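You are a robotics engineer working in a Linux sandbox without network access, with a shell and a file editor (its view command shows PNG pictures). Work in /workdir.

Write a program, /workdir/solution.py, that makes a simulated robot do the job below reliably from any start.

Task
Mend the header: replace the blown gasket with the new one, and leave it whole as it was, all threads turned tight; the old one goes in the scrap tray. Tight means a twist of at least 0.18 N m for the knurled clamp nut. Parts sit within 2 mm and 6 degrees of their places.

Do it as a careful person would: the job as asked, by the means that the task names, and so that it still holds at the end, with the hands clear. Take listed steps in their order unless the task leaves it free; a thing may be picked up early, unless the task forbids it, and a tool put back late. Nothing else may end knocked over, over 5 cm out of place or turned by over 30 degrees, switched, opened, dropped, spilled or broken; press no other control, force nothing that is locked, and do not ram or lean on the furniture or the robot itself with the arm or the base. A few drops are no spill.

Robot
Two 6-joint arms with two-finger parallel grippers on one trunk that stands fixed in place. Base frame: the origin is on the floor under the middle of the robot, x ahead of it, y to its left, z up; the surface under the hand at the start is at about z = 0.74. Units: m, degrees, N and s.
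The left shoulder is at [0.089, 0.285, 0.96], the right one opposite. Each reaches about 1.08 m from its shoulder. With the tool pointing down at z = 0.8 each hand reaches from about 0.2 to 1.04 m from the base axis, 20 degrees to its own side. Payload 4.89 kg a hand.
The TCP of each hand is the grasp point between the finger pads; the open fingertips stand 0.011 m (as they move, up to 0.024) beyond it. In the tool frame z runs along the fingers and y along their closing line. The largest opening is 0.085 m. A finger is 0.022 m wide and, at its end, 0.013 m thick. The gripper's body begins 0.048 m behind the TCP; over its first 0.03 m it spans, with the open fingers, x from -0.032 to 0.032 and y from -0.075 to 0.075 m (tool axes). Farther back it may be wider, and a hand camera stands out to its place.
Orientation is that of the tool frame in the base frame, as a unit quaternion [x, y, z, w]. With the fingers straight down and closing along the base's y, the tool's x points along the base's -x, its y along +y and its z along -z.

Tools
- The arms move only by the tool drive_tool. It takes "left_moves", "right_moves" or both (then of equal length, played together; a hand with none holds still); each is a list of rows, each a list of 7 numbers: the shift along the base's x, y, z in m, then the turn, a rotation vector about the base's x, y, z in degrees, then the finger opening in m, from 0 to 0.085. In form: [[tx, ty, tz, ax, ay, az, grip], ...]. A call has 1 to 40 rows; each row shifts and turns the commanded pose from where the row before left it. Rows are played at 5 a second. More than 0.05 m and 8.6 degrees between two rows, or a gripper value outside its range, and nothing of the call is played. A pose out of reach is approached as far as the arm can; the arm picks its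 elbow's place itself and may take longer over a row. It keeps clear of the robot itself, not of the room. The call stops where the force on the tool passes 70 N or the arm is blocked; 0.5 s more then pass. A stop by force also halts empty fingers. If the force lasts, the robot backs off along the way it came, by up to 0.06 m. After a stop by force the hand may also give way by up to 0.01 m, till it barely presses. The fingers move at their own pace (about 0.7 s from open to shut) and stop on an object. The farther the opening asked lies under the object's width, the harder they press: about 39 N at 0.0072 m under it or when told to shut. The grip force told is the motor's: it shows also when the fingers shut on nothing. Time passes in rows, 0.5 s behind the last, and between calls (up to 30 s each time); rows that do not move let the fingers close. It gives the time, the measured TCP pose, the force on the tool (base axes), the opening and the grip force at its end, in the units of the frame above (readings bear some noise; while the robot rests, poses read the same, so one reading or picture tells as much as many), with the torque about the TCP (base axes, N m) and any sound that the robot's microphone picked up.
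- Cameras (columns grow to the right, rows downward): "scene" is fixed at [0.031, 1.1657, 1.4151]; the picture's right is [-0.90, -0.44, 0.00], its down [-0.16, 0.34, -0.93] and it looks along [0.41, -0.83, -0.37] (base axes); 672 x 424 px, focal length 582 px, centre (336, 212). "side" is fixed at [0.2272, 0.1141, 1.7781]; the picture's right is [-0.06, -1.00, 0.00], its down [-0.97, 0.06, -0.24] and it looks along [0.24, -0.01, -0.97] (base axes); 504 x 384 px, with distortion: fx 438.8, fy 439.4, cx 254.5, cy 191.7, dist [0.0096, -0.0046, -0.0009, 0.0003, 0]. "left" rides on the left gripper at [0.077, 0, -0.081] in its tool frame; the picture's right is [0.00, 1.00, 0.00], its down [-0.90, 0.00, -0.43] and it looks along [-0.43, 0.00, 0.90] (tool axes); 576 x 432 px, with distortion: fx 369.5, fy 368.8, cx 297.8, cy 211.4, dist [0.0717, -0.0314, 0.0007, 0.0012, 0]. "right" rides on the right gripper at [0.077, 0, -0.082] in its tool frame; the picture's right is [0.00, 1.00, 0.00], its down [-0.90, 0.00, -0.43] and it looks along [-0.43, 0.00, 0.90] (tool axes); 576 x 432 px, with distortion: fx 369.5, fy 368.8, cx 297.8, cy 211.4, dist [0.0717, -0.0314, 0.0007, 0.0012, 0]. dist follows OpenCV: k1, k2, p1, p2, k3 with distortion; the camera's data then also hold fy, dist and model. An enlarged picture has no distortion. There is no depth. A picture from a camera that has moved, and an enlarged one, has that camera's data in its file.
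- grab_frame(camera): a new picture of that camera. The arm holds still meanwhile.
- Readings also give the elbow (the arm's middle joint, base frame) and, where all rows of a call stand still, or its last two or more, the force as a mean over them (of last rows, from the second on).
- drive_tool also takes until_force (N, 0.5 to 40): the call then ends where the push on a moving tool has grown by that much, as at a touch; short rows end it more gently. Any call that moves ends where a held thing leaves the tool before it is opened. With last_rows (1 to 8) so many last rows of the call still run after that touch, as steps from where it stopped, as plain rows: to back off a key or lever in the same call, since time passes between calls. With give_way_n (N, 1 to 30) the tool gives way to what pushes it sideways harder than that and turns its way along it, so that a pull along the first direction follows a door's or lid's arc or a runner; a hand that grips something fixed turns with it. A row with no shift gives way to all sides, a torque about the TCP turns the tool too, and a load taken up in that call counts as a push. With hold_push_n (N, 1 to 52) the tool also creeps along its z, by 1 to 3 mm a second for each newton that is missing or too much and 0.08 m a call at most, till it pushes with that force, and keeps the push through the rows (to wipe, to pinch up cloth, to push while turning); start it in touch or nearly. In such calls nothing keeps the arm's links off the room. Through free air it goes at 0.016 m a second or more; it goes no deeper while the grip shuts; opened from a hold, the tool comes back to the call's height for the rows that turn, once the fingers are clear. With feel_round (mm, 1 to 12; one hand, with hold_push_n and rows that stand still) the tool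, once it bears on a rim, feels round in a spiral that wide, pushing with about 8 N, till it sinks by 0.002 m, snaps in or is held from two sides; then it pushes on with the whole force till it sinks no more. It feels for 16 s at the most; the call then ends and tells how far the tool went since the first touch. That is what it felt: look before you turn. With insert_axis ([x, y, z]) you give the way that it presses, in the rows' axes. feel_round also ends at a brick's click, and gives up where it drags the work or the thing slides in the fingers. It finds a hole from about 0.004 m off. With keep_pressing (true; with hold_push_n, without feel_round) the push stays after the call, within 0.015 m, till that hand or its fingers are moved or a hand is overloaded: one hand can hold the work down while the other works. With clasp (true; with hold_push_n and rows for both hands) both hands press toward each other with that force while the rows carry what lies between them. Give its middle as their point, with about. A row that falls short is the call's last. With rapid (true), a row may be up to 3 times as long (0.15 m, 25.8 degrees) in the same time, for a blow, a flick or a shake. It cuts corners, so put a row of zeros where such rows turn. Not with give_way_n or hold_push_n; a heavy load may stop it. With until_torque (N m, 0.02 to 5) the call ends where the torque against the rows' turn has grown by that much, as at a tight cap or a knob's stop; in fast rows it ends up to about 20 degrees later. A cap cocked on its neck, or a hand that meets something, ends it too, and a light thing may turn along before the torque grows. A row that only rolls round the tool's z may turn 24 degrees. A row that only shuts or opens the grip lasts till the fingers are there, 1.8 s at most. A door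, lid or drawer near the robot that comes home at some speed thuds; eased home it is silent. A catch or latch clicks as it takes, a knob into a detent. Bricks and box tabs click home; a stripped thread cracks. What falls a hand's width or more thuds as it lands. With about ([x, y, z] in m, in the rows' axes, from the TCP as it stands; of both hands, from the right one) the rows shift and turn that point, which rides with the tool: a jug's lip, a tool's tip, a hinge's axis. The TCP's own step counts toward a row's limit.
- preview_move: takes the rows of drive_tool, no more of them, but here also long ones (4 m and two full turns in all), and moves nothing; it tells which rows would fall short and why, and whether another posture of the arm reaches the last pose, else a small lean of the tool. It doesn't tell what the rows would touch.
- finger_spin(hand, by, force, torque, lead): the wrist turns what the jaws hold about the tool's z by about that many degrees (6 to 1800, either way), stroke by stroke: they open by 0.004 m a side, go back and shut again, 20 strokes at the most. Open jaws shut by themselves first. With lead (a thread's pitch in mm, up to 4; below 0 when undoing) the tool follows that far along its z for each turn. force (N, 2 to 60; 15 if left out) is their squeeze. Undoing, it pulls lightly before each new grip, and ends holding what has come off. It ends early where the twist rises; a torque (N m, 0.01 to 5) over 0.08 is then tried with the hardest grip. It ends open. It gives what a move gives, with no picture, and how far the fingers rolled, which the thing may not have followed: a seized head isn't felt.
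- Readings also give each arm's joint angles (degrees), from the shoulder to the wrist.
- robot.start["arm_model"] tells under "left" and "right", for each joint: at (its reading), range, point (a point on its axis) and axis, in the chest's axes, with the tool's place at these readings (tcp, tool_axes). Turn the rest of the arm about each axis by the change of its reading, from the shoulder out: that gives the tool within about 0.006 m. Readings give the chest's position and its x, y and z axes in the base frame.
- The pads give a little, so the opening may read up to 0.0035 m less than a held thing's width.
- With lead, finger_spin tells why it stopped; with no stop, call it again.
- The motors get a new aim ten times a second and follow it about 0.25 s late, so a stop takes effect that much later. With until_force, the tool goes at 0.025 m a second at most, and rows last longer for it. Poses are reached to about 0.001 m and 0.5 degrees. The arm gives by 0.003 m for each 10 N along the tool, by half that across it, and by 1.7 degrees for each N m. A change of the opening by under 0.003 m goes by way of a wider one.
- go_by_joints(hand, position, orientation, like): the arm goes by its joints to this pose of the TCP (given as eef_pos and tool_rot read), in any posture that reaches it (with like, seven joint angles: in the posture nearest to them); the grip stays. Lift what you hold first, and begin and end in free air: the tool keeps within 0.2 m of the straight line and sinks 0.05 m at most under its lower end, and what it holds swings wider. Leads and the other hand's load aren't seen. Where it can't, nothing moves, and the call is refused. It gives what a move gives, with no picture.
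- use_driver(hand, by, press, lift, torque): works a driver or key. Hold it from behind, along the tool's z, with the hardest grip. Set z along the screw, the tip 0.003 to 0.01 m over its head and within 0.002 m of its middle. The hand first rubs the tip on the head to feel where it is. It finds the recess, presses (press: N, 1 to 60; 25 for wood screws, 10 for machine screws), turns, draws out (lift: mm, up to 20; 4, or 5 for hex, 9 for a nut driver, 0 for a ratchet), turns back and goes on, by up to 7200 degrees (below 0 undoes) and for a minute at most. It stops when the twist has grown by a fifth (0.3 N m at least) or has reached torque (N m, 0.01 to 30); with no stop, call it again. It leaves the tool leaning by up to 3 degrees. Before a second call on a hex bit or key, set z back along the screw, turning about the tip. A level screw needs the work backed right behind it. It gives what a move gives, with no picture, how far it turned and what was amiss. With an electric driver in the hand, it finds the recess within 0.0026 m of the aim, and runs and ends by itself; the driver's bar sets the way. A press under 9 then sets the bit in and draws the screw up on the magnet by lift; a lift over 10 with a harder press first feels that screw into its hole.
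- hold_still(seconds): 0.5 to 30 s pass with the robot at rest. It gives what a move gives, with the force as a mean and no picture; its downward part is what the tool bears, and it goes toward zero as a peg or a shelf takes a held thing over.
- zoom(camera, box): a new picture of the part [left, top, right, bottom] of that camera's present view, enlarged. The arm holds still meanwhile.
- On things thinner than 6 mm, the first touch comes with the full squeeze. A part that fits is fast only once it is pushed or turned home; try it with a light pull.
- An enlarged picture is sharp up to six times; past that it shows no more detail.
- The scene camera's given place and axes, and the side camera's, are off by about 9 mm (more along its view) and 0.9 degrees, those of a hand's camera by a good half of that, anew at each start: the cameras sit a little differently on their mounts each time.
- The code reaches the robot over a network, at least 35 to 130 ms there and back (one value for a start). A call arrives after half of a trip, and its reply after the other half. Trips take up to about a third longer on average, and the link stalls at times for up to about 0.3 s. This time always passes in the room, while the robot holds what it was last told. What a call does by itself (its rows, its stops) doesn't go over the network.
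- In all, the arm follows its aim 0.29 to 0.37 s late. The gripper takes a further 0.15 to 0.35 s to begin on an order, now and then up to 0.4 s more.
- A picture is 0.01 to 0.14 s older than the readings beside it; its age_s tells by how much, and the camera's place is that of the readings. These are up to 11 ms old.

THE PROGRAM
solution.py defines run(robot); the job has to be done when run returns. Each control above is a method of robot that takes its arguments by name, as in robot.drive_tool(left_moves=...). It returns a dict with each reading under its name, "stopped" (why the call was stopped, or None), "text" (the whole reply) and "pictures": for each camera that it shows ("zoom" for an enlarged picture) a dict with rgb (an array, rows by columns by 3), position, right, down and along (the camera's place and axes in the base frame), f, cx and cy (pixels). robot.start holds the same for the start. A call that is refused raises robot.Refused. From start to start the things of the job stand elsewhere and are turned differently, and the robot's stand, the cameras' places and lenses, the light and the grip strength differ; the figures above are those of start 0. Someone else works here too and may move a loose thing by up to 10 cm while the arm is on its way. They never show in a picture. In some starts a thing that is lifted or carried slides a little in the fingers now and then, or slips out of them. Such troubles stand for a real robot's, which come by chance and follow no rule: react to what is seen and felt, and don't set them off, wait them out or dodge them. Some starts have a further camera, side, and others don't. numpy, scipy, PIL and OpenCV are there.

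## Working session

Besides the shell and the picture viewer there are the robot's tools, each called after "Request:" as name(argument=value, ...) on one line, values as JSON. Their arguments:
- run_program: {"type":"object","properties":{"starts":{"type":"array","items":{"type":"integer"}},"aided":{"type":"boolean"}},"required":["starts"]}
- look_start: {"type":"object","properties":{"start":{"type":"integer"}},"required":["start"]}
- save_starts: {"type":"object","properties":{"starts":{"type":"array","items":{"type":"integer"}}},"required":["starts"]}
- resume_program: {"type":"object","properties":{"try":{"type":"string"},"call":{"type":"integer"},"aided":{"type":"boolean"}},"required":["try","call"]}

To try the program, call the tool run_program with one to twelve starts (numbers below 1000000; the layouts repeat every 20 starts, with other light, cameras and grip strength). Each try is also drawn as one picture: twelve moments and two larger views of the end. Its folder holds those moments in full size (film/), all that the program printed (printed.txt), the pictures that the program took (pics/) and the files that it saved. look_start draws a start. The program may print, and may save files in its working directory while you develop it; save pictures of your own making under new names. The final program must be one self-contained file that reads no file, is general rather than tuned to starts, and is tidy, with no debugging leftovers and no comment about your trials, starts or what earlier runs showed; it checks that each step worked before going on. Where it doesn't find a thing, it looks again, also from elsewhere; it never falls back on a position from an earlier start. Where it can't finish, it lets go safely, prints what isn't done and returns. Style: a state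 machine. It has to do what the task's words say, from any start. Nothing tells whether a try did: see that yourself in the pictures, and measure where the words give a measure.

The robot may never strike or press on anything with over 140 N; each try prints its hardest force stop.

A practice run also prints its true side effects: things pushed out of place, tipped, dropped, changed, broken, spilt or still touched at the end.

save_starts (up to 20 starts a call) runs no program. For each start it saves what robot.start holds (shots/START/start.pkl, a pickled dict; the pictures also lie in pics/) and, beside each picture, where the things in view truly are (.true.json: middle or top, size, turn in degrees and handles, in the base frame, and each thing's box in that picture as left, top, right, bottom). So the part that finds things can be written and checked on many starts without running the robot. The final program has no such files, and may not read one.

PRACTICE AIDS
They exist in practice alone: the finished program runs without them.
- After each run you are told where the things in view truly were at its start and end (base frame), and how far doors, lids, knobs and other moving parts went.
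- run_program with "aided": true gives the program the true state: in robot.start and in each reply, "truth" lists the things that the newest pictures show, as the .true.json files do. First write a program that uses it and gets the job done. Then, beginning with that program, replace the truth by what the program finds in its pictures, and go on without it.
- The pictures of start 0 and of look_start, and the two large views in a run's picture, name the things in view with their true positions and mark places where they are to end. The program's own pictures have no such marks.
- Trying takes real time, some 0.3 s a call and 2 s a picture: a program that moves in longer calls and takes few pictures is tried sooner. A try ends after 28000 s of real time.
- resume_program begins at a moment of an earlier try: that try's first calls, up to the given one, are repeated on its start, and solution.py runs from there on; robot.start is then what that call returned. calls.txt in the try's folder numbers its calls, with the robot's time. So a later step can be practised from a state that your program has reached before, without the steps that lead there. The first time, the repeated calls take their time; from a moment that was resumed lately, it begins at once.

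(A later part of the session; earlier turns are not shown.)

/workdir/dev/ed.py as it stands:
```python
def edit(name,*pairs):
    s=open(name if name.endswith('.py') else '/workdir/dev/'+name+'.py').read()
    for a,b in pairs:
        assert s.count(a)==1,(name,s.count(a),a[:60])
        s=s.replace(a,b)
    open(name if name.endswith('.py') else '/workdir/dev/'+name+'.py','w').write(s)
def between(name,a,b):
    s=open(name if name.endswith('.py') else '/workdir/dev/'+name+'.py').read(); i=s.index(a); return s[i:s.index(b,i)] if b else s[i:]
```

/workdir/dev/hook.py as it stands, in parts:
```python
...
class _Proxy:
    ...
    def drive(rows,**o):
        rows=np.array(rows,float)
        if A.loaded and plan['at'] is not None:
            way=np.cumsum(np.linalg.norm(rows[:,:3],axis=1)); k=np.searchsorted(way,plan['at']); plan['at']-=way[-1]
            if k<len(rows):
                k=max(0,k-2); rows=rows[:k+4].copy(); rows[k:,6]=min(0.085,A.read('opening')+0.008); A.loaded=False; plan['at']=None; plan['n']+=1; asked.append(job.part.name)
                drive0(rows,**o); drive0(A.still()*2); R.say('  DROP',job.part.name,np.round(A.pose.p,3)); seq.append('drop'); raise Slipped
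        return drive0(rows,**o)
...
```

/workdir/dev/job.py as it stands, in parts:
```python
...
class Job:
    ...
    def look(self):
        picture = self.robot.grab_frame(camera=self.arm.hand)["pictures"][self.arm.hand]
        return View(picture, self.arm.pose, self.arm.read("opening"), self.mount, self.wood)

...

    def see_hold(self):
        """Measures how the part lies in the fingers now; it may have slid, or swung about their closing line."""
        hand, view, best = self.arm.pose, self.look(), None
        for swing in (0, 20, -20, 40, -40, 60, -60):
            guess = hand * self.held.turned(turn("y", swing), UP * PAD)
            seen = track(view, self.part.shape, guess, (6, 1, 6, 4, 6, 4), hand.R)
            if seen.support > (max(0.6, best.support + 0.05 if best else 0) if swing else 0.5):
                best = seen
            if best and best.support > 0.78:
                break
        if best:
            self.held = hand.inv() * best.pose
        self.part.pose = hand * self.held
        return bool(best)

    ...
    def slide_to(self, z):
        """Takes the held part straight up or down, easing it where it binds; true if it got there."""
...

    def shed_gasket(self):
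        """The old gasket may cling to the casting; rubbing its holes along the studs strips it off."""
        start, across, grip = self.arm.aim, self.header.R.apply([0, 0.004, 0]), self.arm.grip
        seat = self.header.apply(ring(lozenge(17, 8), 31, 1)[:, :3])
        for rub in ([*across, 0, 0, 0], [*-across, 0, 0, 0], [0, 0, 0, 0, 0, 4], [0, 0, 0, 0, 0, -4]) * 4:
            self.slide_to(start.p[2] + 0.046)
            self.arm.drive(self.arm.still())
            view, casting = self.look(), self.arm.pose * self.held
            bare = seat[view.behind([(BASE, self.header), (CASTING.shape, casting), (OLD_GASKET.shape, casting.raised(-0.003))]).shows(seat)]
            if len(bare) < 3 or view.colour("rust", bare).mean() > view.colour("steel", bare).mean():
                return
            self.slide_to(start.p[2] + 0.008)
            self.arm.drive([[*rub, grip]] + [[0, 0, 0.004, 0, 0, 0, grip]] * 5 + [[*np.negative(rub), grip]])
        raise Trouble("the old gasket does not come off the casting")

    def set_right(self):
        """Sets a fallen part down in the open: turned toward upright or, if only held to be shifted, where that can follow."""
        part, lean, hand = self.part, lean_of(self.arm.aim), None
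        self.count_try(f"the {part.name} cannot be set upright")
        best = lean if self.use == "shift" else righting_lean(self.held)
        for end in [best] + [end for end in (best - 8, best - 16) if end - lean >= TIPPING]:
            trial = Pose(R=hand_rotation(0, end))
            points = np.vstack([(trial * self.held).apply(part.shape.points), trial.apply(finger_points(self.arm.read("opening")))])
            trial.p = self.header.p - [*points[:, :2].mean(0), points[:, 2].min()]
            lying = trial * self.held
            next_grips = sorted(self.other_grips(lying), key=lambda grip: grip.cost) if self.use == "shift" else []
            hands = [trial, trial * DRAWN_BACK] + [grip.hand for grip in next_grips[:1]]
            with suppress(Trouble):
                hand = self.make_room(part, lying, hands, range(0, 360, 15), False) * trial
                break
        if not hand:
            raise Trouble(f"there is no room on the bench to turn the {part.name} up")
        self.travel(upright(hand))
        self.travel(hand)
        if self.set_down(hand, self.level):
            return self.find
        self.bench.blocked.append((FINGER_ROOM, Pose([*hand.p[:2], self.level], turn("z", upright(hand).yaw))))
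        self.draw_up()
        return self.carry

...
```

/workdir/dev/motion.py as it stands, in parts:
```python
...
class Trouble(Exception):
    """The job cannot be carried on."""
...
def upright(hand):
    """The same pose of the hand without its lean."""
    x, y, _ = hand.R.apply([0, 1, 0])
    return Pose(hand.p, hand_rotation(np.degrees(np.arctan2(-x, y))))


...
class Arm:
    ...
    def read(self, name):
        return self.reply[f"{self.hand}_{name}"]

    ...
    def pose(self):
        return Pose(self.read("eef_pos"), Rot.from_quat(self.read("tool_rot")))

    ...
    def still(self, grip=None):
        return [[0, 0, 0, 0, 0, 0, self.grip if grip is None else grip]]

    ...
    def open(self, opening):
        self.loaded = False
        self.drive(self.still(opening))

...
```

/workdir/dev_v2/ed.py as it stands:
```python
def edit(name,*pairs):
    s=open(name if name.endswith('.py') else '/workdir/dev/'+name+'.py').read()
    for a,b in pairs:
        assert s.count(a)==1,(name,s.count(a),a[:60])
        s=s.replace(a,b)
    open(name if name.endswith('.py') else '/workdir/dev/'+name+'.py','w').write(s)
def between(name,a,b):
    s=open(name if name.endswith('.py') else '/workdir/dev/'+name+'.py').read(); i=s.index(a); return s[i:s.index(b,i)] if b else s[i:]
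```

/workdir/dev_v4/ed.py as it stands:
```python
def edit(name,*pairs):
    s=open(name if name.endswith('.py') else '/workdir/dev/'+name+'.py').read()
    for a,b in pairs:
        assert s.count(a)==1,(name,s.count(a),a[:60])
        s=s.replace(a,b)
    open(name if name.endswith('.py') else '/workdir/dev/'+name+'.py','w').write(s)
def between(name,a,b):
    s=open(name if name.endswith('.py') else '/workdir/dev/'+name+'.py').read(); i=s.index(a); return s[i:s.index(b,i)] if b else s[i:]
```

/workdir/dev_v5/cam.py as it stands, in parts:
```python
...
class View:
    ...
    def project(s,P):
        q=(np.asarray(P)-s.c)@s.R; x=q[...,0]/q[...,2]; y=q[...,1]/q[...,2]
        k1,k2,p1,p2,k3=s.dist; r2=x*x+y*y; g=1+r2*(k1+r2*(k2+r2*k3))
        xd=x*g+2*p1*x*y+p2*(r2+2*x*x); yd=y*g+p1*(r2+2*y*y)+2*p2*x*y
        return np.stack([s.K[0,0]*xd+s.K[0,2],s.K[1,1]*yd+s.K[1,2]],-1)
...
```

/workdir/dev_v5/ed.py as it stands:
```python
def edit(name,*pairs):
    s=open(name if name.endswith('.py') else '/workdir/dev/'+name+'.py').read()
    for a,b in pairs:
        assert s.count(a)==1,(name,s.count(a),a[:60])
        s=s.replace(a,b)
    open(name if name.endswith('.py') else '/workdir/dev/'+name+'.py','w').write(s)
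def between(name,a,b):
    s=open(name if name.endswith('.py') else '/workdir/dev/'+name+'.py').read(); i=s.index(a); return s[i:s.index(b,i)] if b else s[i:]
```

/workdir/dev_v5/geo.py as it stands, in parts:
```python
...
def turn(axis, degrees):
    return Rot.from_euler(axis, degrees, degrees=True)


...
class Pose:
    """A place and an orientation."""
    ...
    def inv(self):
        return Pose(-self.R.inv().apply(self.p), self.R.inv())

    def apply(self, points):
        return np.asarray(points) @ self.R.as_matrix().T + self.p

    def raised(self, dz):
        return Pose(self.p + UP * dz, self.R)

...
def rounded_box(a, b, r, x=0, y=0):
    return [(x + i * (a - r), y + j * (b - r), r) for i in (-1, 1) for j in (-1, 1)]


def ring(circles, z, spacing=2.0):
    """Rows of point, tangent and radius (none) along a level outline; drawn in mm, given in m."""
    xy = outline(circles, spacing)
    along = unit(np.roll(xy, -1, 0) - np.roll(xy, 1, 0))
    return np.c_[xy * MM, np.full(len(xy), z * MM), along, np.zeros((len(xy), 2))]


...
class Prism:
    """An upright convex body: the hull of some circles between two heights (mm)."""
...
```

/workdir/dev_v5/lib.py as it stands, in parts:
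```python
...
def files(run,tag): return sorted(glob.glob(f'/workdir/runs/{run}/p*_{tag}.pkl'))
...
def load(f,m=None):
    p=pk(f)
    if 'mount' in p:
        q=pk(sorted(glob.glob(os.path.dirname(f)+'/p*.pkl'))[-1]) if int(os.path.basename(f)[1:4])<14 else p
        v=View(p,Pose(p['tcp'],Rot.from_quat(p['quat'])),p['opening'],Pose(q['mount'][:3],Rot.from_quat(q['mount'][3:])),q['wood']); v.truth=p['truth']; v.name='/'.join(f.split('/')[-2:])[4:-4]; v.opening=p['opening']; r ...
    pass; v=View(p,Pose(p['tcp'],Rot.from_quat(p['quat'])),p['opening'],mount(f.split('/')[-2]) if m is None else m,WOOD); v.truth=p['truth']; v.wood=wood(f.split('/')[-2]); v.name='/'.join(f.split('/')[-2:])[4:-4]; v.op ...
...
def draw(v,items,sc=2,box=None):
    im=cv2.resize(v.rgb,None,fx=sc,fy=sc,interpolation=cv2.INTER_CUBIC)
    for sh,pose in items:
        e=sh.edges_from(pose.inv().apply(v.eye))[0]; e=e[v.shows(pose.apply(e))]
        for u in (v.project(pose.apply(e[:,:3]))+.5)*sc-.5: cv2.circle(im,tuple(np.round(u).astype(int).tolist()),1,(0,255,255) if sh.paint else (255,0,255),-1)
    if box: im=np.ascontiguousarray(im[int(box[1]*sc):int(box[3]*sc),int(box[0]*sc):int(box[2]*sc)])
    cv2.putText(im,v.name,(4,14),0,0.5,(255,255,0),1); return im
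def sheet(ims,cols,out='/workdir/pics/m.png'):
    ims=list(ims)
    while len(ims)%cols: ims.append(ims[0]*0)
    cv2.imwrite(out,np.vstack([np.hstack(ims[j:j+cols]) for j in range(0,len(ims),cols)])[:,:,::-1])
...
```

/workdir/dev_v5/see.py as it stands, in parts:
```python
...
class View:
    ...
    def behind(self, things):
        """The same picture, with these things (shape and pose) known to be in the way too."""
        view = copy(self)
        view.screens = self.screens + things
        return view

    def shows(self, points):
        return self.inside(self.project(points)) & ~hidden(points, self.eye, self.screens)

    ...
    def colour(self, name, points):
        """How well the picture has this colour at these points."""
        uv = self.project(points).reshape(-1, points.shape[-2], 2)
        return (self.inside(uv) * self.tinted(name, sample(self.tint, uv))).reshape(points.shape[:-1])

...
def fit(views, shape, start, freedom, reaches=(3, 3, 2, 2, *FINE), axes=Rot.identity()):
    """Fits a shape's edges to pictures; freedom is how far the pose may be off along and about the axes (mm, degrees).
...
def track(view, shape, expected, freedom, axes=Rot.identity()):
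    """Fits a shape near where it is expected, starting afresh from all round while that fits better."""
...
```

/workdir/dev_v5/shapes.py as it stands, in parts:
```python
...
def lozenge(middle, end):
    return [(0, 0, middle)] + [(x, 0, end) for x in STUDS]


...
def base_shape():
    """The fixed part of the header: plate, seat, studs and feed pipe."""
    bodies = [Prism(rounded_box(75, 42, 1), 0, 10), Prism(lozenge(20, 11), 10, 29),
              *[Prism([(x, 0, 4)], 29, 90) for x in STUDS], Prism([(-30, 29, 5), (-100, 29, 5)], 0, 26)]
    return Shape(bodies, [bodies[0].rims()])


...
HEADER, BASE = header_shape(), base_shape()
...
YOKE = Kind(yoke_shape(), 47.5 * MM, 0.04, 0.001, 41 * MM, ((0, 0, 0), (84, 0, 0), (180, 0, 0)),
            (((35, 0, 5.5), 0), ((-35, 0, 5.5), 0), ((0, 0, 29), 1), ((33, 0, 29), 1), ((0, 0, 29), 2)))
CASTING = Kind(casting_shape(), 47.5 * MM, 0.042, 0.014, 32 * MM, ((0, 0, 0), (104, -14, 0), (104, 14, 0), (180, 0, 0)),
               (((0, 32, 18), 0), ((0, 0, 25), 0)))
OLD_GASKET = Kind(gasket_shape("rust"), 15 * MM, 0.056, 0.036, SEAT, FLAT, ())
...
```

```bash
cd /workdir/dev; sed -n 131,146p /workdir/runs/039_start71/trace.txt | cut -c1-150; grep -n "^16[89]\|^17[0-9]" /workdir/runs/039_start71/calls.txt | cut -c1-200; cat > t32.py <<'EOF'
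exec(open('lib.py').read())
D=pickle.load(open('shed.pkl','rb'))
g=load('/workdir/runs/039_start71/p026_grasp_casting.pkl')
for run,p,last,f,H,c in D:
    if '71' not in run: continue
    v=load(f); H=Pose(H[:3],turn('z',H[3])); print(p,v.hand.p,v.hand.tilt,upright(v.hand).yaw,H.p)
    seat=H.apply(ring(lozenge(17,8),31,1)[:,:3])
    for dz in (0,-.0005,-.001,.001):
        held=g.hand.inv()*Pose([.427,.0749,.7724+dz],turn('z',-89.8)); c=v.hand*held
        bare=seat[v.behind([(BASE,H),(CASTING.shape,c),(OLD_GASKET.shape,c.raised(-0.003))]).shows(seat)]
        print(dz,c.p,len(bare))
EOF
python3 t32.py
```

```text
313 #160 GRASP casting the bench at [427.1  74.9 772.2] yaw -89.8 tilt 0.6
313 #161   grip work cost 4 yaw -270 lean 0 [427.  75. 820.]
321 #167   pic p026_grasp_casting
321 #167     fit 0.85 paint 0.97 [427.2  74.9 772.3] tilt 0
321 #167     fit 0.85 paint 0.97 [427.   74.9 772.4] tilt 0
322 #168 LIFT casting the bench at [427.   74.9 772.4] yaw -89.8 tilt 0.4
326 #171   pic p027_lift_casting
333 #176   pic p028_lift_casting
333 #176   shed_gasket  
336 #179   pic p029_lift_casting
336 #179     fit 0.85 paint 0.98 [426.2  75.1 842.5] tilt 0
336 #179     fit 0.85 paint 0.98 [426.2  75.1 842.5] tilt 0
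336 #179   hold True [ 0.4 -0.  46.9] at [426.2  75.1 842.5] yaw -89.8 tilt 0.2
336 #179 LAY_DOWN casting the bench at [426.2  75.1 842.5] yaw -89.8 tilt 0.2
342 #183   pic p030_laydown_casting
342 #183     fit 0.87 paint 0.86 [304.1  75.4 843.7] tilt 0
168:168 322.5 s drive_tool
169:169 325.2 s drive_tool
170:170 326.1 s drive_tool
171:171 326.1 s grab_frame
172:172 328.5 s drive_tool
173:173 330.5 s drive_tool
174:174 332.0 s drive_tool
175:175 332.9 s drive_tool
176:176 332.9 s grab_frame
177:177 334.9 s drive_tool
178:178 335.8 s drive_tool
179:179 335.8 s grab_frame
p027 [0.43 0.07 0.87] 179.83791885716894 -89.83791837077695 [0.43 0.07 0.74]
0 [0.43 0.07 0.82] 7
-0.0005 [0.43 0.07 0.82] 6
-0.001 [0.43 0.07 0.82] 6
0.001 [0.43 0.07 0.82] 8
p028 [0.43 0.07 0.86] 179.8853912865879 -89.83797600778131 [0.43 0.07 0.74]
0 [0.43 0.07 0.82] 0
-0.0005 [0.43 0.07 0.82] 0
-0.001 [0.43 0.07 0.82] 0
0.001 [0.43 0.07 0.82] 5
```

```bash
cd /workdir/dev; cat > t32.py <<'EOF'
exec(open('lib.py').read())
D=pickle.load(open('shed.pkl','rb')); out=[]
for run,p,last,f,H,c in D:
    v=load(f); H=Pose(H[:3],turn('z',H[3])); c=Pose([*v.hand.p[:2],c[2]],turn('z',c[3]))
    s=track(v,CASTING.shape,c,(6,1,6,4,6,4),v.hand.R); c=s.pose
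    rim=c.apply(ring(lozenge(21,12),0,1)[:,:3]); rim=rim[v.behind([(CASTING.shape,c)]).shows(rim)]
    seat=H.apply(ring(lozenge(17,8),31,1)[:,:3])
    bare=seat[v.behind([(BASE,H),(CASTING.shape,c),(OLD_GASKET.shape,c.raised(-0.003))]).shows(seat)]
    r,st=v.colour('rust',rim).mean(),v.colour('steel',rim).mean()
    print(run[-7:],p,'L' if last else '-','sup %.2f'%s.support,len(rim),'rust %.2f steel %.2f'%(r,st),len(bare))
EOF
python3 t32.py > /tmp/o.txt; grep " L " /tmp/o.txt | sort -k8 -n -r | head -6; echo; grep " - " /tmp/o.txt | sort -k8 -n | head -8;  awk '{print $11}' /tmp/o.txt | sort -n | uniq -c | tr '\n' ';'; awk '{print $6}' /tmp/o.txt | sort -n | uniq -c | tr '\n' ';'
```

```text
start71 p028 L sup 0.83 103 rust 0.96 steel 0.02 0
start57 p038 L sup 0.78 68 rust 0.67 steel 0.30 21
start51 p040 L sup 0.78 105 rust 0.59 steel 0.39 21
start52 p008 L sup 0.79 107 rust 0.57 steel 0.37 23
start72 p030 L sup 0.78 106 rust 0.54 steel 0.41 24
start50 p038 L sup 0.80 106 rust 0.54 steel 0.39 22

start36 p040 - sup 0.80 106 rust 0.60 steel 0.35 18
start26 p038 - sup 0.78 106 rust 0.62 steel 0.25 22
start26 p032 - sup 0.76 106 rust 0.66 steel 0.14 18
start26 p031 - sup 0.76 104 rust 0.71 steel 0.07 17
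start57 p035 - sup 0.77 104 rust 0.74 steel 0.07 19
start57 p034 - sup 0.76 85 rust 0.77 steel 0.05 17
start68 p029 - sup 0.80 106 rust 0.77 steel 0.06 16
start44 p027 - sup 0.80 106 rust 0.78 steel 0.08 21
      1 0;      2 3;      1 6;      1 11;      2 13;      2 14;      3 15;      5 16;      5 17;     13 18;     10 19;     17 20;     14 21;     16 22;     10 23;      3 24;      1 68;      5 69;      1 85;      1 90;      1 99;      1 101;      1 102;      3 103;     14 104;     16 105;     38 106;     23 107;
```

```bash
cd /workdir/dev; cat > t32.py <<'EOF'
exec(open('lib.py').read())
D=pickle.load(open('shed.pkl','rb')); out=[]
for run,p,last,f,H,c in D:
    v=load(f); H=Pose(H[:3],turn('z',H[3])); c=Pose([*v.hand.p[:2],c[2]],turn('z',c[3]))
    s=track(v,CASTING.shape,c,(6,1,6,4,6,4),v.hand.R); c=s.pose
    seat=H.apply(np.vstack([ring(lozenge(17+k,8+k),31,1)[:,:3] for k in (0,2)]))
    bare=seat[v.behind([(BASE,H),(CASTING.shape,c),(OLD_GASKET.shape,c.raised(-0.003))]).shows(seat)]
    r,st=v.colour('rust',bare).mean(),v.colour('steel',bare).mean()
    print(run[-7:],p,'L' if last else '-','sup %.2f'%s.support,len(bare),'rust %.2f steel %.2f'%(r,st),'gap %.1f'%((c.p[2]-H.p[2]-.032)*1e3),'off',((c.p-H.p)[:2]*1e3).round(1), 'eye',((v.eye-c.p)*1e3).round())
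EOF
python3 t32.py > /tmp/o.txt; grep " L " /tmp/o.txt | sort -k8 -n | head -4; echo; grep " - " /tmp/o.txt | sort -k8 -n -r | head -4; echo; sort -k6 -n /tmp/o.txt | head -6;  sort -k6 -n /tmp/o.txt | tail -2
```

```text
start71 p028 L sup 0.83 16 rust 0.03 steel 0.98 gap 45.9 off [ 0.2 -1.2] eye [  2. -68. 125.]
start26 p039 L sup 0.76 46 rust 0.92 steel 0.02 gap 46.0 off [-0.7  0.1] eye [ -4. -74. 124.]
start30 p033 L sup 0.78 45 rust 0.95 steel 0.02 gap 46.4 off [0.6 0. ] eye [  5. -76. 129.]
start69 p034 L sup 0.81 45 rust 0.95 steel 0.02 gap 44.3 off [-0.2  0.5] eye [  2. -76. 133.]

start68 p027 - sup 0.83 41 rust 0.09 steel 0.80 gap 44.2 off [-1.1  0.1] eye [  2.  74. 129.]
start68 p029 - sup 0.80 41 rust 0.07 steel 0.85 gap 45.8 off [-1.   0.5] eye [  3.  74. 128.]
start68 p028 - sup 0.81 36 rust 0.07 steel 0.83 gap 45.0 off [-1.  1.] eye [  3.  74. 129.]
start26 p031 - sup 0.76 44 rust 0.06 steel 0.87 gap 45.9 off [-0.7  0.7] eye [  4.  76. 123.]

start71 p028 L sup 0.83 16 rust 0.03 steel 0.98 gap 45.9 off [ 0.2 -1.2] eye [  2. -68. 125.]
start28 p029 L sup 0.79 21 rust 1.00 steel 0.01 gap 45.7 off [0.2 1.1] eye [  3.  68. 120.]
start71 p027 - sup 0.83 21 rust 0.03 steel 0.98 gap 46.7 off [ 0.8 -0.7] eye [  2. -68. 125.]
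start28 p030 L sup 0.83 25 rust 1.00 steel 0.01 gap 47.4 off [-0.2  1.5] eye [  3.  69. 121.]
start28 p027 L sup 0.82 32 rust 0.97 steel 0.02 gap 46.3 off [ 0.3 -0.5] eye [ -2. -70. 122.]
start68 p028 - sup 0.81 36 rust 0.07 steel 0.83 gap 45.0 off [-1.  1.] eye [  3.  74. 129.]
start64 p029 - sup 0.83 57 rust 0.05 steel 0.94 gap 45.9 off [-0.4 -0.5] eye [  0.  83. 136.]
start50 p035 - sup 0.82 58 rust 0.02 steel 1.00 gap 46.1 off [-0.6  0.9] eye [  0. -81. 131.]
```

```bash
cd /workdir/dev; python3 - <<'EOF'
from ed import *
old=between('job','    def shed_gasket(self):','    def set_right')
new='''    def shed_gasket(self):
        """The old gasket may cling to the casting; rubbing its holes along the studs strips it off, and then it shows on the seat."""
        part, across, grip = self.part, self.header.R.apply([0, 0.004, 0]), self.arm.grip
        seat = self.header.apply(np.vstack([ring(lozenge(17 + out, 8 + out), 31, 1)[:, :3] for out in (0, 2)]))
        for rub in ([*across, 0, 0, 0], [*-across, 0, 0, 0], [0, 0, 0, 0, 0, 4], [0, 0, 0, 0, 0, -4]) * 4:
            self.slide_to(self.hand_height(0.049))
            self.arm.drive(self.arm.still())
            view = self.look()
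            self.see_hold(view)
            bare = seat[view.behind([(BASE, self.header), (part.shape, part.pose), (self.old.shape, part.pose.raised(-0.003))]).shows(seat)]
            if len(bare) > 2 and view.colour("rust", bare).mean() > view.colour("steel", bare).mean():
                return
            self.slide_to(self.hand_height(0.008))
            self.arm.drive([[*rub, grip]] + [[0, 0, 0.004, 0, 0, 0, grip]] * 5 + [[*np.negative(rub), grip]])
        raise Trouble("the old gasket does not come off the casting")

    def hand_height(self, gap):
        """The height of the hand at which the held part is this far over its place on the header."""
        return self.part.place.p[2] + gap - self.arm.pose.R.apply(self.held.p)[2]

'''
edit('job',(old,new),
("""    def see_hold(self):
        \"\"\"Measures how the part lies in the fingers now; it may have slid, or swung about their closing line.\"\"\"
        hand, view, best = self.arm.pose, self.look(), None
""","""    def see_hold(self, view=None):
        \"\"\"Measures how the part lies in the fingers now; it may have slid, or swung about their closing line.\"\"\"
        hand, view, best = self.arm.pose, view or self.look(), None
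"""))
edit('shapes',("bodies = [Prism(rounded_box(75, 42, 1), 0, 10), Prism(lozenge(20, 11), 10, 29),","bodies = [Prism(rounded_box(75, 42, 1), -10, 10), Prism(lozenge(20, 11), 10, 29),"))
EOF
for s in 64 68; do grep -B8 -A14 "thread_on False" /workdir/runs/039_start$s/trace.txt | grep -v "fit \|pic " | cut -c1-130 | head -24; echo; done
```

```text
775 #481   hold True [ 0.7 -0.  26.8] at [627.3 110.2 833.8] yaw -114.2 tilt 0.4
778 #484   stop [0.6281, 0.1095, 0.8542] [-1.4, 0.3, -0.2] [0.03, 0.02, -0.02] the force on the tool changed by as much as was ask
780 #485   stop [0.6281, 0.1094, 0.8542] [-1.0, 0.2, 0.6] [0.03, 0.03, -0.01] the force on the tool changed by as much as was aske
781 #486   stop [0.6276, 0.1094, 0.8533] [-0.7, 1.1, 0.2] [0.05, -0.02, 0.01] the force on the tool changed by as much as was aske
781 #487   hold True [ 0.8 -0.  26.7] at [627.1 109.9 826.6] yaw -114.2 tilt 0.8
783 #488   thread_on False
783 #489   hold True [ 0.9  0.  26.6] at [627.3 110.5 840.4] yaw -119.9 tilt 0.2
786 #494   hold True [ 0.5  0.  27. ] at [627.3 110.3 833.7] yaw -119.9 tilt 0.6
789 #498   hold True [ 0.7  0.  26.8] at [626.3 110.3 823.9] yaw -119.9 tilt 0.4
789 #498   thread_on True
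790 #499   stop [0.6271, 0.11, 0.849] [-0.5, -0.5, 1.4] [-0.01, -0.01, 0.0] the force on the tool changed by as much as was asked;

559 #357   hold True [ 0.8 -0.6 29.1] at [526.6  39.6 834.4] yaw -120.1 tilt 0.1
561 #361   stop [0.5271, 0.0391, 0.8564] [-1.5, 1.4, 0.3] [0.03, -0.02, -0.01] the force on the tool changed by as much as was ask
563 #362   stop [0.5271, 0.0392, 0.8563] [-0.5, 0.4, 0.6] [0.04, -0.01, -0.02] the force on the tool changed by as much as was ask
564 #363   stop [0.527, 0.0393, 0.8561] [-1.2, 1.0, -0.1] [0.02, 0.04, 0.0] the force on the tool changed by as much as was asked;
564 #364   hold True [ 0.9 -0.6 29. ] at [526.6  40.  827.1] yaw -120.1 tilt 0.1
565 #365   thread_on False
565 #366   hold True [ 0.8 -0.6 29.1] at [526.7  40.1 839.6] yaw -120.2 tilt 0.1
570 #374   hold True [ 0.7 -0.6 29.2] at [527.2  39.2 834.9] yaw -120.2 tilt 0.1
572 #378   stop [0.5276, 0.0393, 0.8568] [0.7, 0.7, -0.5] [0.01, 0.0, 0.02] the force on the tool changed by as much as was asked;
574 #379   stop [0.5279, 0.0392, 0.8566] [-2.2, 0.8, 0.1] [0.02, 0.0, 0.01] the force on the tool changed by as much as was asked;
575 #380   stop [0.5276, 0.0396, 0.8556] [-0.9, 0.3, -0.2] [0.02, 0.01, -0.03] the force on the tool changed by as much as was ask
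575 #381   hold True [ 0.9 -0.6 29. ] at [527.   40.3 826.6] yaw -120.3 tilt 0.5
576 #382   thread_on False
576 #383   hold True [ 0.8 -0.6 29.2] at [527.5  39.9 839.8] yaw -120.3 tilt 0.4
578 #388   hold True [ 0.8 -0.6 29.1] at [528.3  39.9 834.6] yaw -120.3 tilt 0.2
581 #392   stop [0.5275, 0.0395, 0.8559] [-0.3, 0.0, -0.6] [-0.01, 0.04, 0.02] the force on the tool changed by as much as was ask
582 #394   hold True [ 1.1 -0.6 28.8] at [527.   40.6 824.5] yaw -120.4 tilt 0.4
582 #394   thread_on True
```

```bash
cd /workdir/runs; grep -v "fit \|pic " 039_start72/trace.txt | awk '$1>=325 && $1<=760' | cut -c1-130 | head -60; for s in 66 70; do grep " FIND \|SCREW" 039_start$s/trace.txt | tail -14 | cut -c1-100; echo; done
```

```text
326 #137   search yoke at [877.1 124.8 785.4] yaw -90.1 tilt 1.0
326 #137 GRASP yoke the bench at [877.1 124.8 785.4] yaw -90.1 tilt 1.0
326 #138   grip work cost 3 yaw -270 lean 0 [877. 124. 833.]
335 #144 LIFT yoke the bench at [877.1 124.8 784.9] yaw -89.1 tilt 1.3
338 #145   stop [0.8772, 0.1238, 0.8807] [0.5, 0.4, -0.3] [0.03, -0.03, -0.01] the held thing left the tool; the commanded pose is
338 #145 RECOVER yoke the bench at [877.1 124.8 784.9] yaw -89.1 tilt 1.3
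342 #149   search yoke at [877.2 124.9 786.2] yaw -89.9 tilt 0.6
342 #149 FIND yoke the bench at [877.2 124.9 786.2] yaw -89.9 tilt 0.6
342 #150   grip work cost 3 yaw -270 lean 0 [877. 125. 834.]
346 #152   search yoke at [877.1 124.9 784.6] yaw -90.0 tilt 0.6
346 #152 GRASP yoke the bench at [877.1 124.9 784.6] yaw -90.0 tilt 0.6
346 #153   grip work cost 3 yaw -270 lean 0 [877. 125. 832.]
353 #158 LIFT yoke the bench at [877.1 124.9 784.4] yaw -89.4 tilt 0.4
358 #161   hold True [-0.9 -0.1 51.2] at [877.9 125.9 838.3] yaw -90.1 tilt 0.4
358 #161 LAY_DOWN yoke the bench at [877.9 125.9 838.3] yaw -90.1 tilt 0.4
365 #166   hold True [-1.  -0.1 51.2] at [819.2 -73.9 840.1] yaw -90.1 tilt 0.3
372 #170   stop [0.8157, -0.0763, 0.791] [0.3, -0.5, -0.9] [0.02, -0.01, 0.02] the force on the tool changed by as much as was ask
375 #172 FIND yoke the bench at [816.3 -75.7 739.5] yaw -90.1 tilt 0.1
375 #174   grip work cost 0 yaw -270 lean 0 [816. -76. 787.]
379 #176   search yoke at [816.2 -76.1 739.6] yaw -90.1 tilt 0.1
379 #176 FIND casting the bench at [877.2 124.8 771.5] yaw -90.1 tilt 0.0
379 #177   grip work cost 5 yaw -270 lean 0 [877. 125. 819.]
382 #179   search casting at [877.2 124.9 772.3] yaw -89.8 tilt 0.6
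382 #179 GRASP casting the bench at [877.2 124.9 772.3] yaw -89.8 tilt 0.6
382 #180   grip work cost 3 yaw -270 lean 0 [877. 125. 820.]
410 #186 LIFT casting the bench at [877.2 124.9 771.9] yaw -89.9 tilt 0.7
413 #189   shed_gasket  
416 #192   hold True [-0.9 -0.3 46.8] at [877.9 125.8 842. ] yaw -89.9 tilt 0.2
416 #192 LAY_DOWN casting the bench at [877.9 125.8 842. ] yaw -89.9 tilt 0.2
437 #196   hold True [-1.4 -0.3 47.2] at [758.3 144.6 839.6] yaw -45.0 tilt 0.3
445 #200   stop [0.7579, 0.1444, 0.7861] [0.4, 0.7, -2.0] [-0.02, 0.03, 0.01] the force on the tool changed by as much as was aske
449 #202 FIND casting the bench at [757.6 145.4 739.5] yaw -45.1 tilt 0.2
449 #204   grip work cost 0 yaw -225 lean 0 [758. 145. 787.]
451 #206   search casting at [758.  145.4 739.5] yaw -45.2 tilt 0.5
451 #206 FIND old gasket the tray at [877.2 124.8 769.5] yaw -90.1 tilt 0.0
451 #208   grip work cost 15 yaw -270 lean 0 [877. 125. 784.]
473 #210   search old gasket at [877.2 124.8 769. ] yaw -89.9 tilt 0.3
473 #210 GRASP old gasket the tray at [877.2 124.8 769. ] yaw -89.9 tilt 0.3
473 #212   grip work cost 15 yaw -270 lean 0 [877. 125. 784.]
484 #219 LIFT old gasket the tray at [877.2 124.8 769. ] yaw -89.8 tilt 0.2
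490 #222   hold True [ 0.3 -0.5 13.6] at [877.6 123.8 876.5] yaw -90.0 tilt 0.3
490 #222 SCRAP old gasket the tray at [877.6 123.8 876.5] yaw -90.0 tilt 0.3
493 #225   search scrap tray at [736.9  13.8 740.2] yaw -109.1 tilt 0.5
497 #228   hold True [ 0.4 -0.5 13.5] at [736.5  13.7 875.6] yaw -108.9 tilt 0.5
504 #232   stop [0.7371, 0.0141, 0.7664] [-0.1, 0.1, 1.8] [0.05, 0.0, 0.0] the force on the tool changed by as much as was asked; 
508 #234 FIND old gasket the tray at [737.4  13.5 743.5] yaw -108.9 tilt 0.4
508 #238   grip work cost 21 yaw -289 lean 0 [737.  13. 764.]
511 #240   search old gasket at [736.9  13.  743.1] yaw -109.0 tilt 0.2
511 #240 FIND new gasket the header at [899.6 -69.4 757.1] yaw -74.5 tilt 1.2
511 #241   grip work cost 12 yaw -255 lean 20 [898. -64. 775.]
515 #243   search new gasket at [900.6 -69.4 757.9] yaw -74.4 tilt 1.1
515 #243 GRASP new gasket the header at [900.6 -69.4 757.9] yaw -74.4 tilt 1.1
515 #244     preview hort: row 1, 2, 3, 4, 5 (row 1: joint 3 at its end (1 is at the shoulder); short by 0.00
515 #245   grip work cost 11 yaw -254 lean 20 [899. -64. 776.]
525 #250 LIFT new gasket the header at [900.6 -69.4 757.8] yaw -74.4 tilt 1.1
531 #253   hold True [-0.5 -0.5 19.1] at [899.6 -69.8 872.2] yaw -74.5 tilt 0.3
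531 #253 PUT_ON new gasket the header at [899.6 -69.8 872.2] yaw -74.5 tilt 0.3
534 #256   hold True [-0.6 -0.5 19.2] at [878.  125.  871.4] yaw -89.7 tilt 0.6
539 #262   hold True [-0.5 -0.5 19. ] at [877.2 124.  834.8] yaw -89.8 tilt 0.7
544 #268   hold True [-0.5 -0.5 19. ] at [877.1 124.8 834.8] yaw -90.1 tilt 0.4
432 #251 FIND casting the header at [456.8 185.3 739.9] yaw -45.5 tilt 0.2
466 #278 FIND casting the header at [577.1 175.2 772. ] yaw -90.1 tilt 0.0
468 #281 FIND yoke the header at [ 596.6 -114.   740.1] yaw -134.7 tilt 0.2
506 #310 FIND yoke the header at [577.1 175.2 781. ] yaw -90.1 tilt 0.0
535 #337 FIND yoke the header at [577.1 175.2 781. ] yaw -90.1 tilt 0.0
566 #363 FIND yoke the header at [577.1 175.2 781. ] yaw -90.1 tilt 0.0
567 #366 FIND first nut the header at [596.3  55.  740. ] yaw -149.9 tilt 0.3
601 #404 FIND first nut the header at [576.9 140.1 822.2] yaw -149.9 tilt 0.4
604 #411 SCREW_DOWN first nut the header at [577.1 140.1 822.1] yaw -149.4 tilt 0.4
701 #439 FIND second nut the header at [426.3 255.6 740. ] yaw -104.9 tilt 0.1
737 #475 FIND second nut the header at [577.2 210.  822.4] yaw -120.3 tilt 0.2
740 #480 SCREW_DOWN second nut the header at [577.2 210.2 822.3] yaw -121.1 tilt 0.0
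830 #505 FIND first nut the header at [577.1 140.2 815. ] yaw -90.1 tilt 0.0
834 #511 SCREW_DOWN first nut the header at [577.1 140.2 814.9] yaw -89.9 tilt 0.4

469 #261 FIND casting the header at [367.8 175.8 740.3] yaw -179.6 tilt 1.0
496 #269 FIND casting the header at [367.6 175.5 740.3] yaw -179.6 tilt 1.0
504 #273 FIND casting the header at [385.9 199.8 740. ] yaw -178.8 tilt 0.4
556 #300 FIND casting the header at [526.9 175.1 772. ] yaw -89.9 tilt 0.0
558 #304 FIND yoke the header at [547.  -84.6 740.1] yaw -45.2 tilt 0.3
592 #328 FIND yoke the header at [526.9 175.1 781. ] yaw -89.9 tilt 0.0
594 #332 FIND first nut the header at [386.1 246.  740. ] yaw -74.8 tilt 0.0
628 #359 FIND first nut the header at [527.5 140.6 823.2] yaw -89.9 tilt 0.6
632 #362 SCREW_DOWN first nut the header at [527.  140.1 822.6] yaw -91.6 tilt 0.4
724 #389 FIND second nut the header at [426.7 104.9 740. ] yaw -149.9 tilt 0.1
762 #429 FIND second nut the header at [526.4 209.3 823.2] yaw -120.5 tilt 1.0
766 #433 SCREW_DOWN second nut the header at [526.8 210.  821.3] yaw -119.2 tilt 0.7
857 #459 FIND first nut the header at [527.  140.1 815. ] yaw -89.9 tilt 0.0
862 #465 SCREW_DOWN first nut the header at [527.  140.1 814.7] yaw -90.1 tilt 0.2
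```

```bash
cd /workdir/runs; awk '$1>=495 && $1<=568' 039_start66/trace.txt | grep -v "stop\|grip " | cut -c1-110 | head -44; echo; awk '$1>=469 && $1<=512' 039_start70/trace.txt | cut -c1-130 | head -30
```

```text
496 #304   pic p055_puton_yoke
496 #304     fit 0.89 paint 0.98 [577.2 175.7 835.4] tilt 0
496 #304     fit 0.89 paint 0.98 [577.2 175.7 835.4] tilt 0
496 #304   hold True [-0.6  0.1 47.9] at [577.2 175.7 835.4] yaw -90.1 tilt 0.3
498 #307   pic p056_puton_yoke
498 #307     fit 0.91 paint 0.98 [576.8 175.2 824.4] tilt 0
498 #307     fit 0.91 paint 0.98 [576.8 175.2 824.4] tilt 0
498 #307   hold True [-0.6  0.1 47.9] at [576.8 175.2 824.4] yaw -90.1 tilt 0.3
498 #307   thread_on True
506 #310 FIND yoke the header at [577.1 175.2 781. ] yaw -90.1 tilt 0.0
507 #313   pic p057_find_yoke
507 #313     fit 0.66 paint 1.00 [576.9 174.8 780.6] tilt 0
507 #313     fit 0.63 paint 1.00 [577.1 175.1 780.2] tilt 1
507 #313     fit 0.66 paint 1.00 [576.9 174.8 780.6] tilt 0
507 #313     fit 0.63 paint 1.00 [577.1 175.1 780.2] tilt 1
507 #313     fit 0.63 paint 1.00 [576.8 174.1 786.2] tilt 1
507 #313     fit 0.73 paint 1.00 [577.1 175.1 784.9] tilt 2
507 #313     fit 0.50 paint 0.97 [576.9 173.5 790.6] tilt 1
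507 #313     fit 0.52 paint 0.97 [577.1 175.1 788.4] tilt 2
507 #313   search yoke at [577.1 175.1 784.9] yaw -90.1 tilt 1.8
507 #313 GRASP yoke the header at [577.1 175.1 784.9] yaw -90.1 tilt 1.8
514 #318   pic p058_grasp_yoke
514 #318     fit 0.52 paint 1.00 [576.9 174.8 784.9] tilt 2
514 #318     fit 0.52 paint 1.00 [577.1 175.1 784.7] tilt 2
516 #319 LIFT yoke the header at [577.1 175.1 784.7] yaw -89.8 tilt 2.0
520 #322   pic p059_lift_yoke
520 #322     fit 0.89 paint 0.99 [577.  175.9 837.7] tilt 0
520 #322     fit 0.89 paint 0.99 [577.1 176.  837.6] tilt 0
520 #322   hold True [-1.3  0.3 51.8] at [577.1 176.  837.6] yaw -90.1 tilt 0.3
520 #322 PUT_ON yoke the header at [577.1 176.  837.6] yaw -90.1 tilt 0.3
520 #323   pic p060_puton_yoke
520 #323     fit 0.89 paint 0.99 [577.1 175.9 837.7] tilt 0
520 #323     fit 0.89 paint 0.99 [577.1 175.9 837.7] tilt 0
520 #323   hold True [-1.2  0.2 51.7] at [577.1 175.9 837.7] yaw -90.1 tilt 0.2
525 #329   pic p061_puton_yoke
525 #329     fit 0.91 paint 0.99 [576.7 174.9 835.2] tilt 0
525 #329     fit 0.91 paint 0.99 [576.7 174.9 835.2] tilt 0
525 #329   hold True [-1.2  0.2 51.8] at [576.7 174.9 835.2] yaw -90.1 tilt 0.2
527 #332   pic p062_puton_yoke
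527 #332     fit 0.91 paint 0.98 [576.7 175.2 823.8] tilt 0
527 #332     fit 0.91 paint 0.98 [576.7 175.2 823.8] tilt 0
527 #332   hold True [-1.2  0.2 51.7] at [576.7 175.2 823.8] yaw -90.0 tilt 0.4
527 #332   thread_on True
535 #337 FIND yoke the header at [577.1 175.2 781. ] yaw -90.1 tilt 0.0

469 #261   pic p045_find_newgasket
469 #261     fit 0.96 paint 1.00 [527.3 175.6 770.3] tilt 0
469 #261     fit 0.95 paint 1.00 [527.1 175.1 771.2] tilt 0
469 #261   search new gasket at [527.1 175.1 771.2] yaw -90.3 tilt 0.4
469 #261 FIND casting the header at [367.8 175.8 740.3] yaw -179.6 tilt 1.0
469 #263   grip work cost 1 yaw -360 lean 0 [367. 175. 788.]
474 #265   pic p046_find_casting
474 #265     fit 0.69 paint 0.70 [368.  175.4 737.9] tilt 2
474 #265     fit 0.60 paint 0.60 [367.1 175.4 740.5] tilt 2
474 #265     fit 0.66 paint 0.74 [368.  175.3 737.8] tilt 1
474 #265     fit 0.66 paint 0.92 [367.6 175.5 740.3] tilt 1
474 #265   search casting at [367.6 175.5 740.3] yaw -179.6 tilt 1.0
474 #265 GRASP casting the header at [367.6 175.5 740.3] yaw -179.6 tilt 1.0
474 #267   grip work cost 0 yaw -360 lean 0 [367. 175. 788.]
496 #269   stop [0.3667, 0.1741, 0.7951] [0.1, 0.3, 0.7] [0.01, -0.02, 0.0] the force on the tool changed by as much as was asked;
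496 #269 FIND casting the header at [367.6 175.5 740.3] yaw -179.6 tilt 1.0
496 #270   grip work cost 2 yaw -180 lean 0 [367. 175. 788.]
504 #273   pic p047_find_casting
504 #273     fit 0.72 paint 0.87 [385.7 199.8 738.9] tilt 0
504 #273     fit 0.72 paint 0.90 [385.9 199.8 740. ] tilt 0
504 #273   search casting at [385.9 199.8 740. ] yaw -178.8 tilt 0.4
504 #273 FIND casting the header at [385.9 199.8 740. ] yaw -178.8 tilt 0.4
504 #275   grip work cost 0 yaw -179 lean 0 [386. 200. 787.]
```

```bash
cd /workdir/dev; cat > t33.py <<'EOF'
exec(open('lib.py').read())
ims=[]
for f,H,poses in (('039_start66/p057_find_yoke',(577.1,175.2),(781,784.9)),('039_start72/'+os.path.basename(files('039_start72','find_yoke')[0])[:-4],(877.1,124.9),(781,785.4))):
    v=load('/workdir/runs/'+f+'.pkl'); Hp=Pose([H[0]/1e3,H[1]/1e3,.74],turn('z',-90)); w=v.behind([(BASE,Hp),(CASTING.shape,Hp.raised(.032))])
    for z in poses:
        s=fit([w],YOKE.shape,Pose([*Hp.p[:2],z/1e3],Hp.R),(0.3,0.3,4,2,2,4)); print(f,s.pose.p*1e3,s.support,s.pose.tilt)
        c=v.project(s.pose.apply([0,0,.03])); ims.append(draw(w,[(YOKE.shape,s.pose)],3,(c[0]-60,max(0,c[1]-130),c[0]+60,max(0,c[1]-130)+250)))
sheet(ims,4)
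EOF
python3 t33.py
```

```text
039_start66/p057_find_yoke [577.09 175.17 780.16] 0.6295620910017006 0.7019779982398382
039_start66/p057_find_yoke [577.09 175.15 781.05] 0.6196394332488719 0.8714385640687293
039_start72/p020_find_yoke [877.1  124.89 780.85] 0.6271701435057017 0.093090089267397
039_start72/p020_find_yoke [877.1  124.88 784.06] 0.8324407797306776 0.6002190306761521
```

View /workdir/pics/m.png

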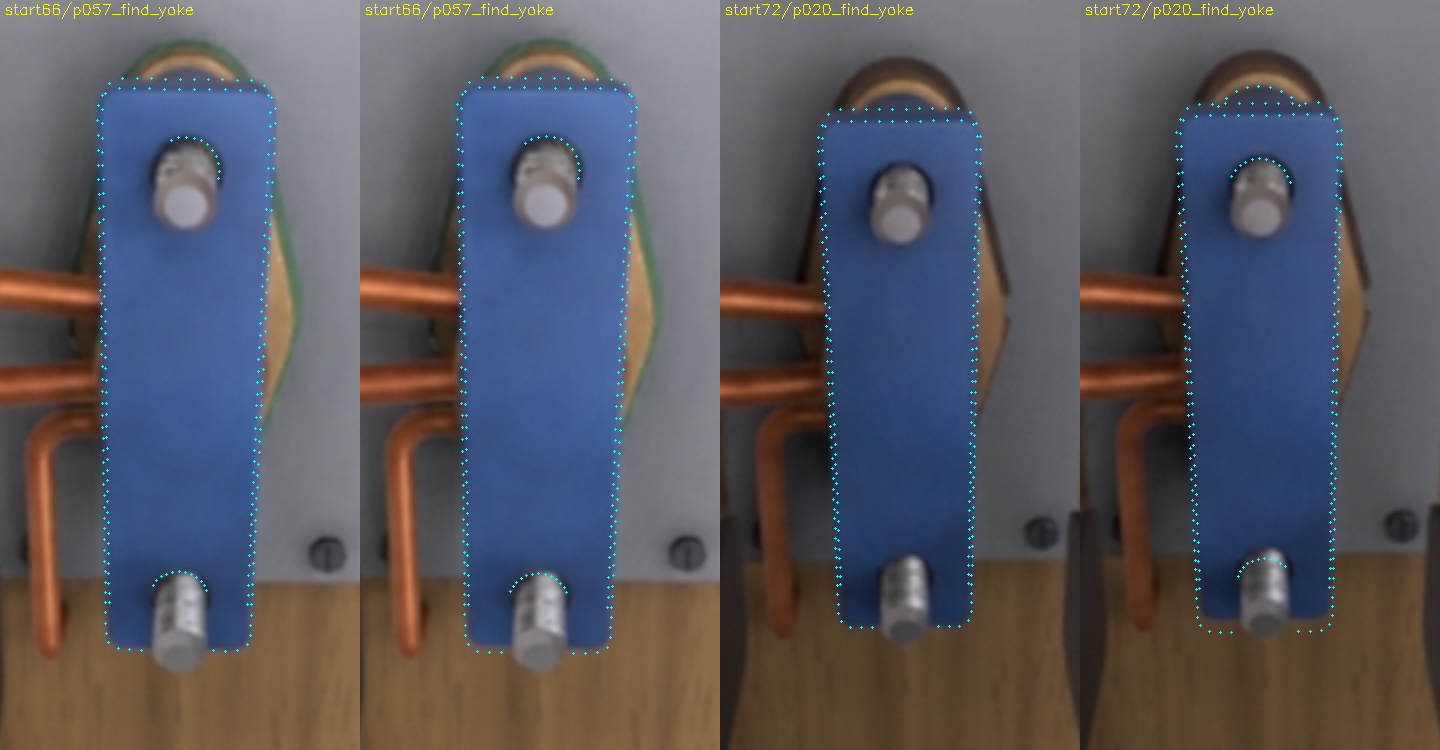

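```bash
cd /workdir/dev; cat t5.py; cat t17.py | head -40
```

```text
from lib import *
import collections
R=collections.defaultdict(list)
for run in sys.argv[1:]:
    j=mock(run); t0=time.time()
    for i in (5,6):
        j.search(j.parts[i],*j.views[:3]); T=[t for v in j.views for t in truth(v,TN[i])][0]; R['survey',TN[i]].append([1,1,*diff(j.parts[i].pose,T,180)])
    j.bench=Bench(j.header.p,j.views,j.standing()); t1=time.time()
    for f in j.files:
        _,st,nm=os.path.basename(f)[:-4].split('_')
        if nm not in KEY or st=='finish': continue
        v=load(f); i=KEY[nm]; sync(j,v,i); p=j.parts[i]; T=p.pose
        if not truth(v,TN[i]): continue
        g=T.nudged(np.random.default_rng(len(f)).normal(size=6)*[1,1,1,0,0,1],Rot.identity())
        if st in ('find','grasp','screwdown'):
            s=j.confirm(v,p,g); key=st+(' studs' if p.on_studs() else ' bench')
        else:
            s=track(v,p.shape,g,(6,1,6,2,6,4),v.hand.R); key='hand'
        if not s or s.support<0.5: print('miss',v.name); continue
        R[key,TN[i]].append([s.support,v.behind(j.standing(p)).painted(p.shape,s.pose),*diff(s.pose,T,p.shape.period)])
    print(run,'%.1f %.1f'%(t1-t0,time.time()-t1))
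for k in sorted(R):
    a=np.array(R[k]); print('%-28s'%str(k),len(a),'sup',np.percentile(a[:,0],[0,50]),'paint %.2f'%a[:,1].min(),'mean',a[:,2:].mean(0),'max',np.abs(a[:,2:]).max(0))
from t10 import *
def job(run):
    j=mock(run); start=pickle.load(open(sorted(glob.glob('/workdir/shots/*/start.pkl'))[0],'rb'))
    class Rb: pass
    rb=Rb(); rb.start=start; j.arm=Arm(rb,'left'); j.arm.gets_to=lambda *a:True; j.mount=j.views[-1].hand.inv()*Pose(j.views[-1].eye,Rot.from_matrix(j.views[-1].axes)); j.tries=0; j.survey_bench(); return j
def show(j,tag=''):
    t0=time.time(); g=j.best_grip(); print('  %-11s %-6s %s cost %4.0f yaw %4.0f lean %3.0f %.1fs'%(j.part.name,tag,g.use,g.cost,(upright(g.hand).yaw)%360-180,lean_of(g.hand),time.time()-t0),end=''); return g
if __name__=='__main__':
  for run in sys.argv[1:]:
    t0=time.time(); j=job(run); print(run,np.round(j.header.p,3),'%.0fs'%(time.time()-t0))
    for part,goal in j.steps[:-1]:
        j.part=part; g=show(j,goal[4:]); j.held=g.hand.inv()*part.pose
        t0=time.time()
        if goal=='the bench':
            lying=Pose(j.header.p,turn('z',part.pose.yaw)); to=part.spot=j.make_room(part,lying,[lying*j.held.inv()])*lying
        elif goal=='the tray': to=j.tray.pose.raised(0.004)
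        else: to=part.place; part.spot=None
        h=j.best_hand(Grip(0,same*j.held.inv()) for same in part.alike(to)); print('  -> %s cost %.0f %.1fs'%(np.round((to.p-j.header.p)*1e3),h.cost,time.time()-t0)); j.held=None; part.pose=to
```

```bash
cd /workdir/dev; R="028_start18 028_start28 028_start30 028_start32 028_start33 028_start38 028_start42 028_start44 028_start46"; (python3 t5.py $R 2>&1 | grep -v "^028_" > /tmp/a.txt) ; sed -i 's/seen = (sine > 0.35) \& ~self.hides(points, eye)/seen = (sine > 0.35) \& ~self.hides(points, eye, -0.3 * MM)/' geo.py; python3 t5.py $R 2>&1 | grep -v "^028_" > /tmp/b.txt; cat /tmp/a.txt | tr -s ' '; echo; cat /tmp/b.txt | tr -s ' '; grep -n "hides(" *.py | grep -v "^t[0-9]"
```

```text
Still running in the background as job /tmp/bash_jobs.1000/00199ed7e0b8 (pid 5280).
```

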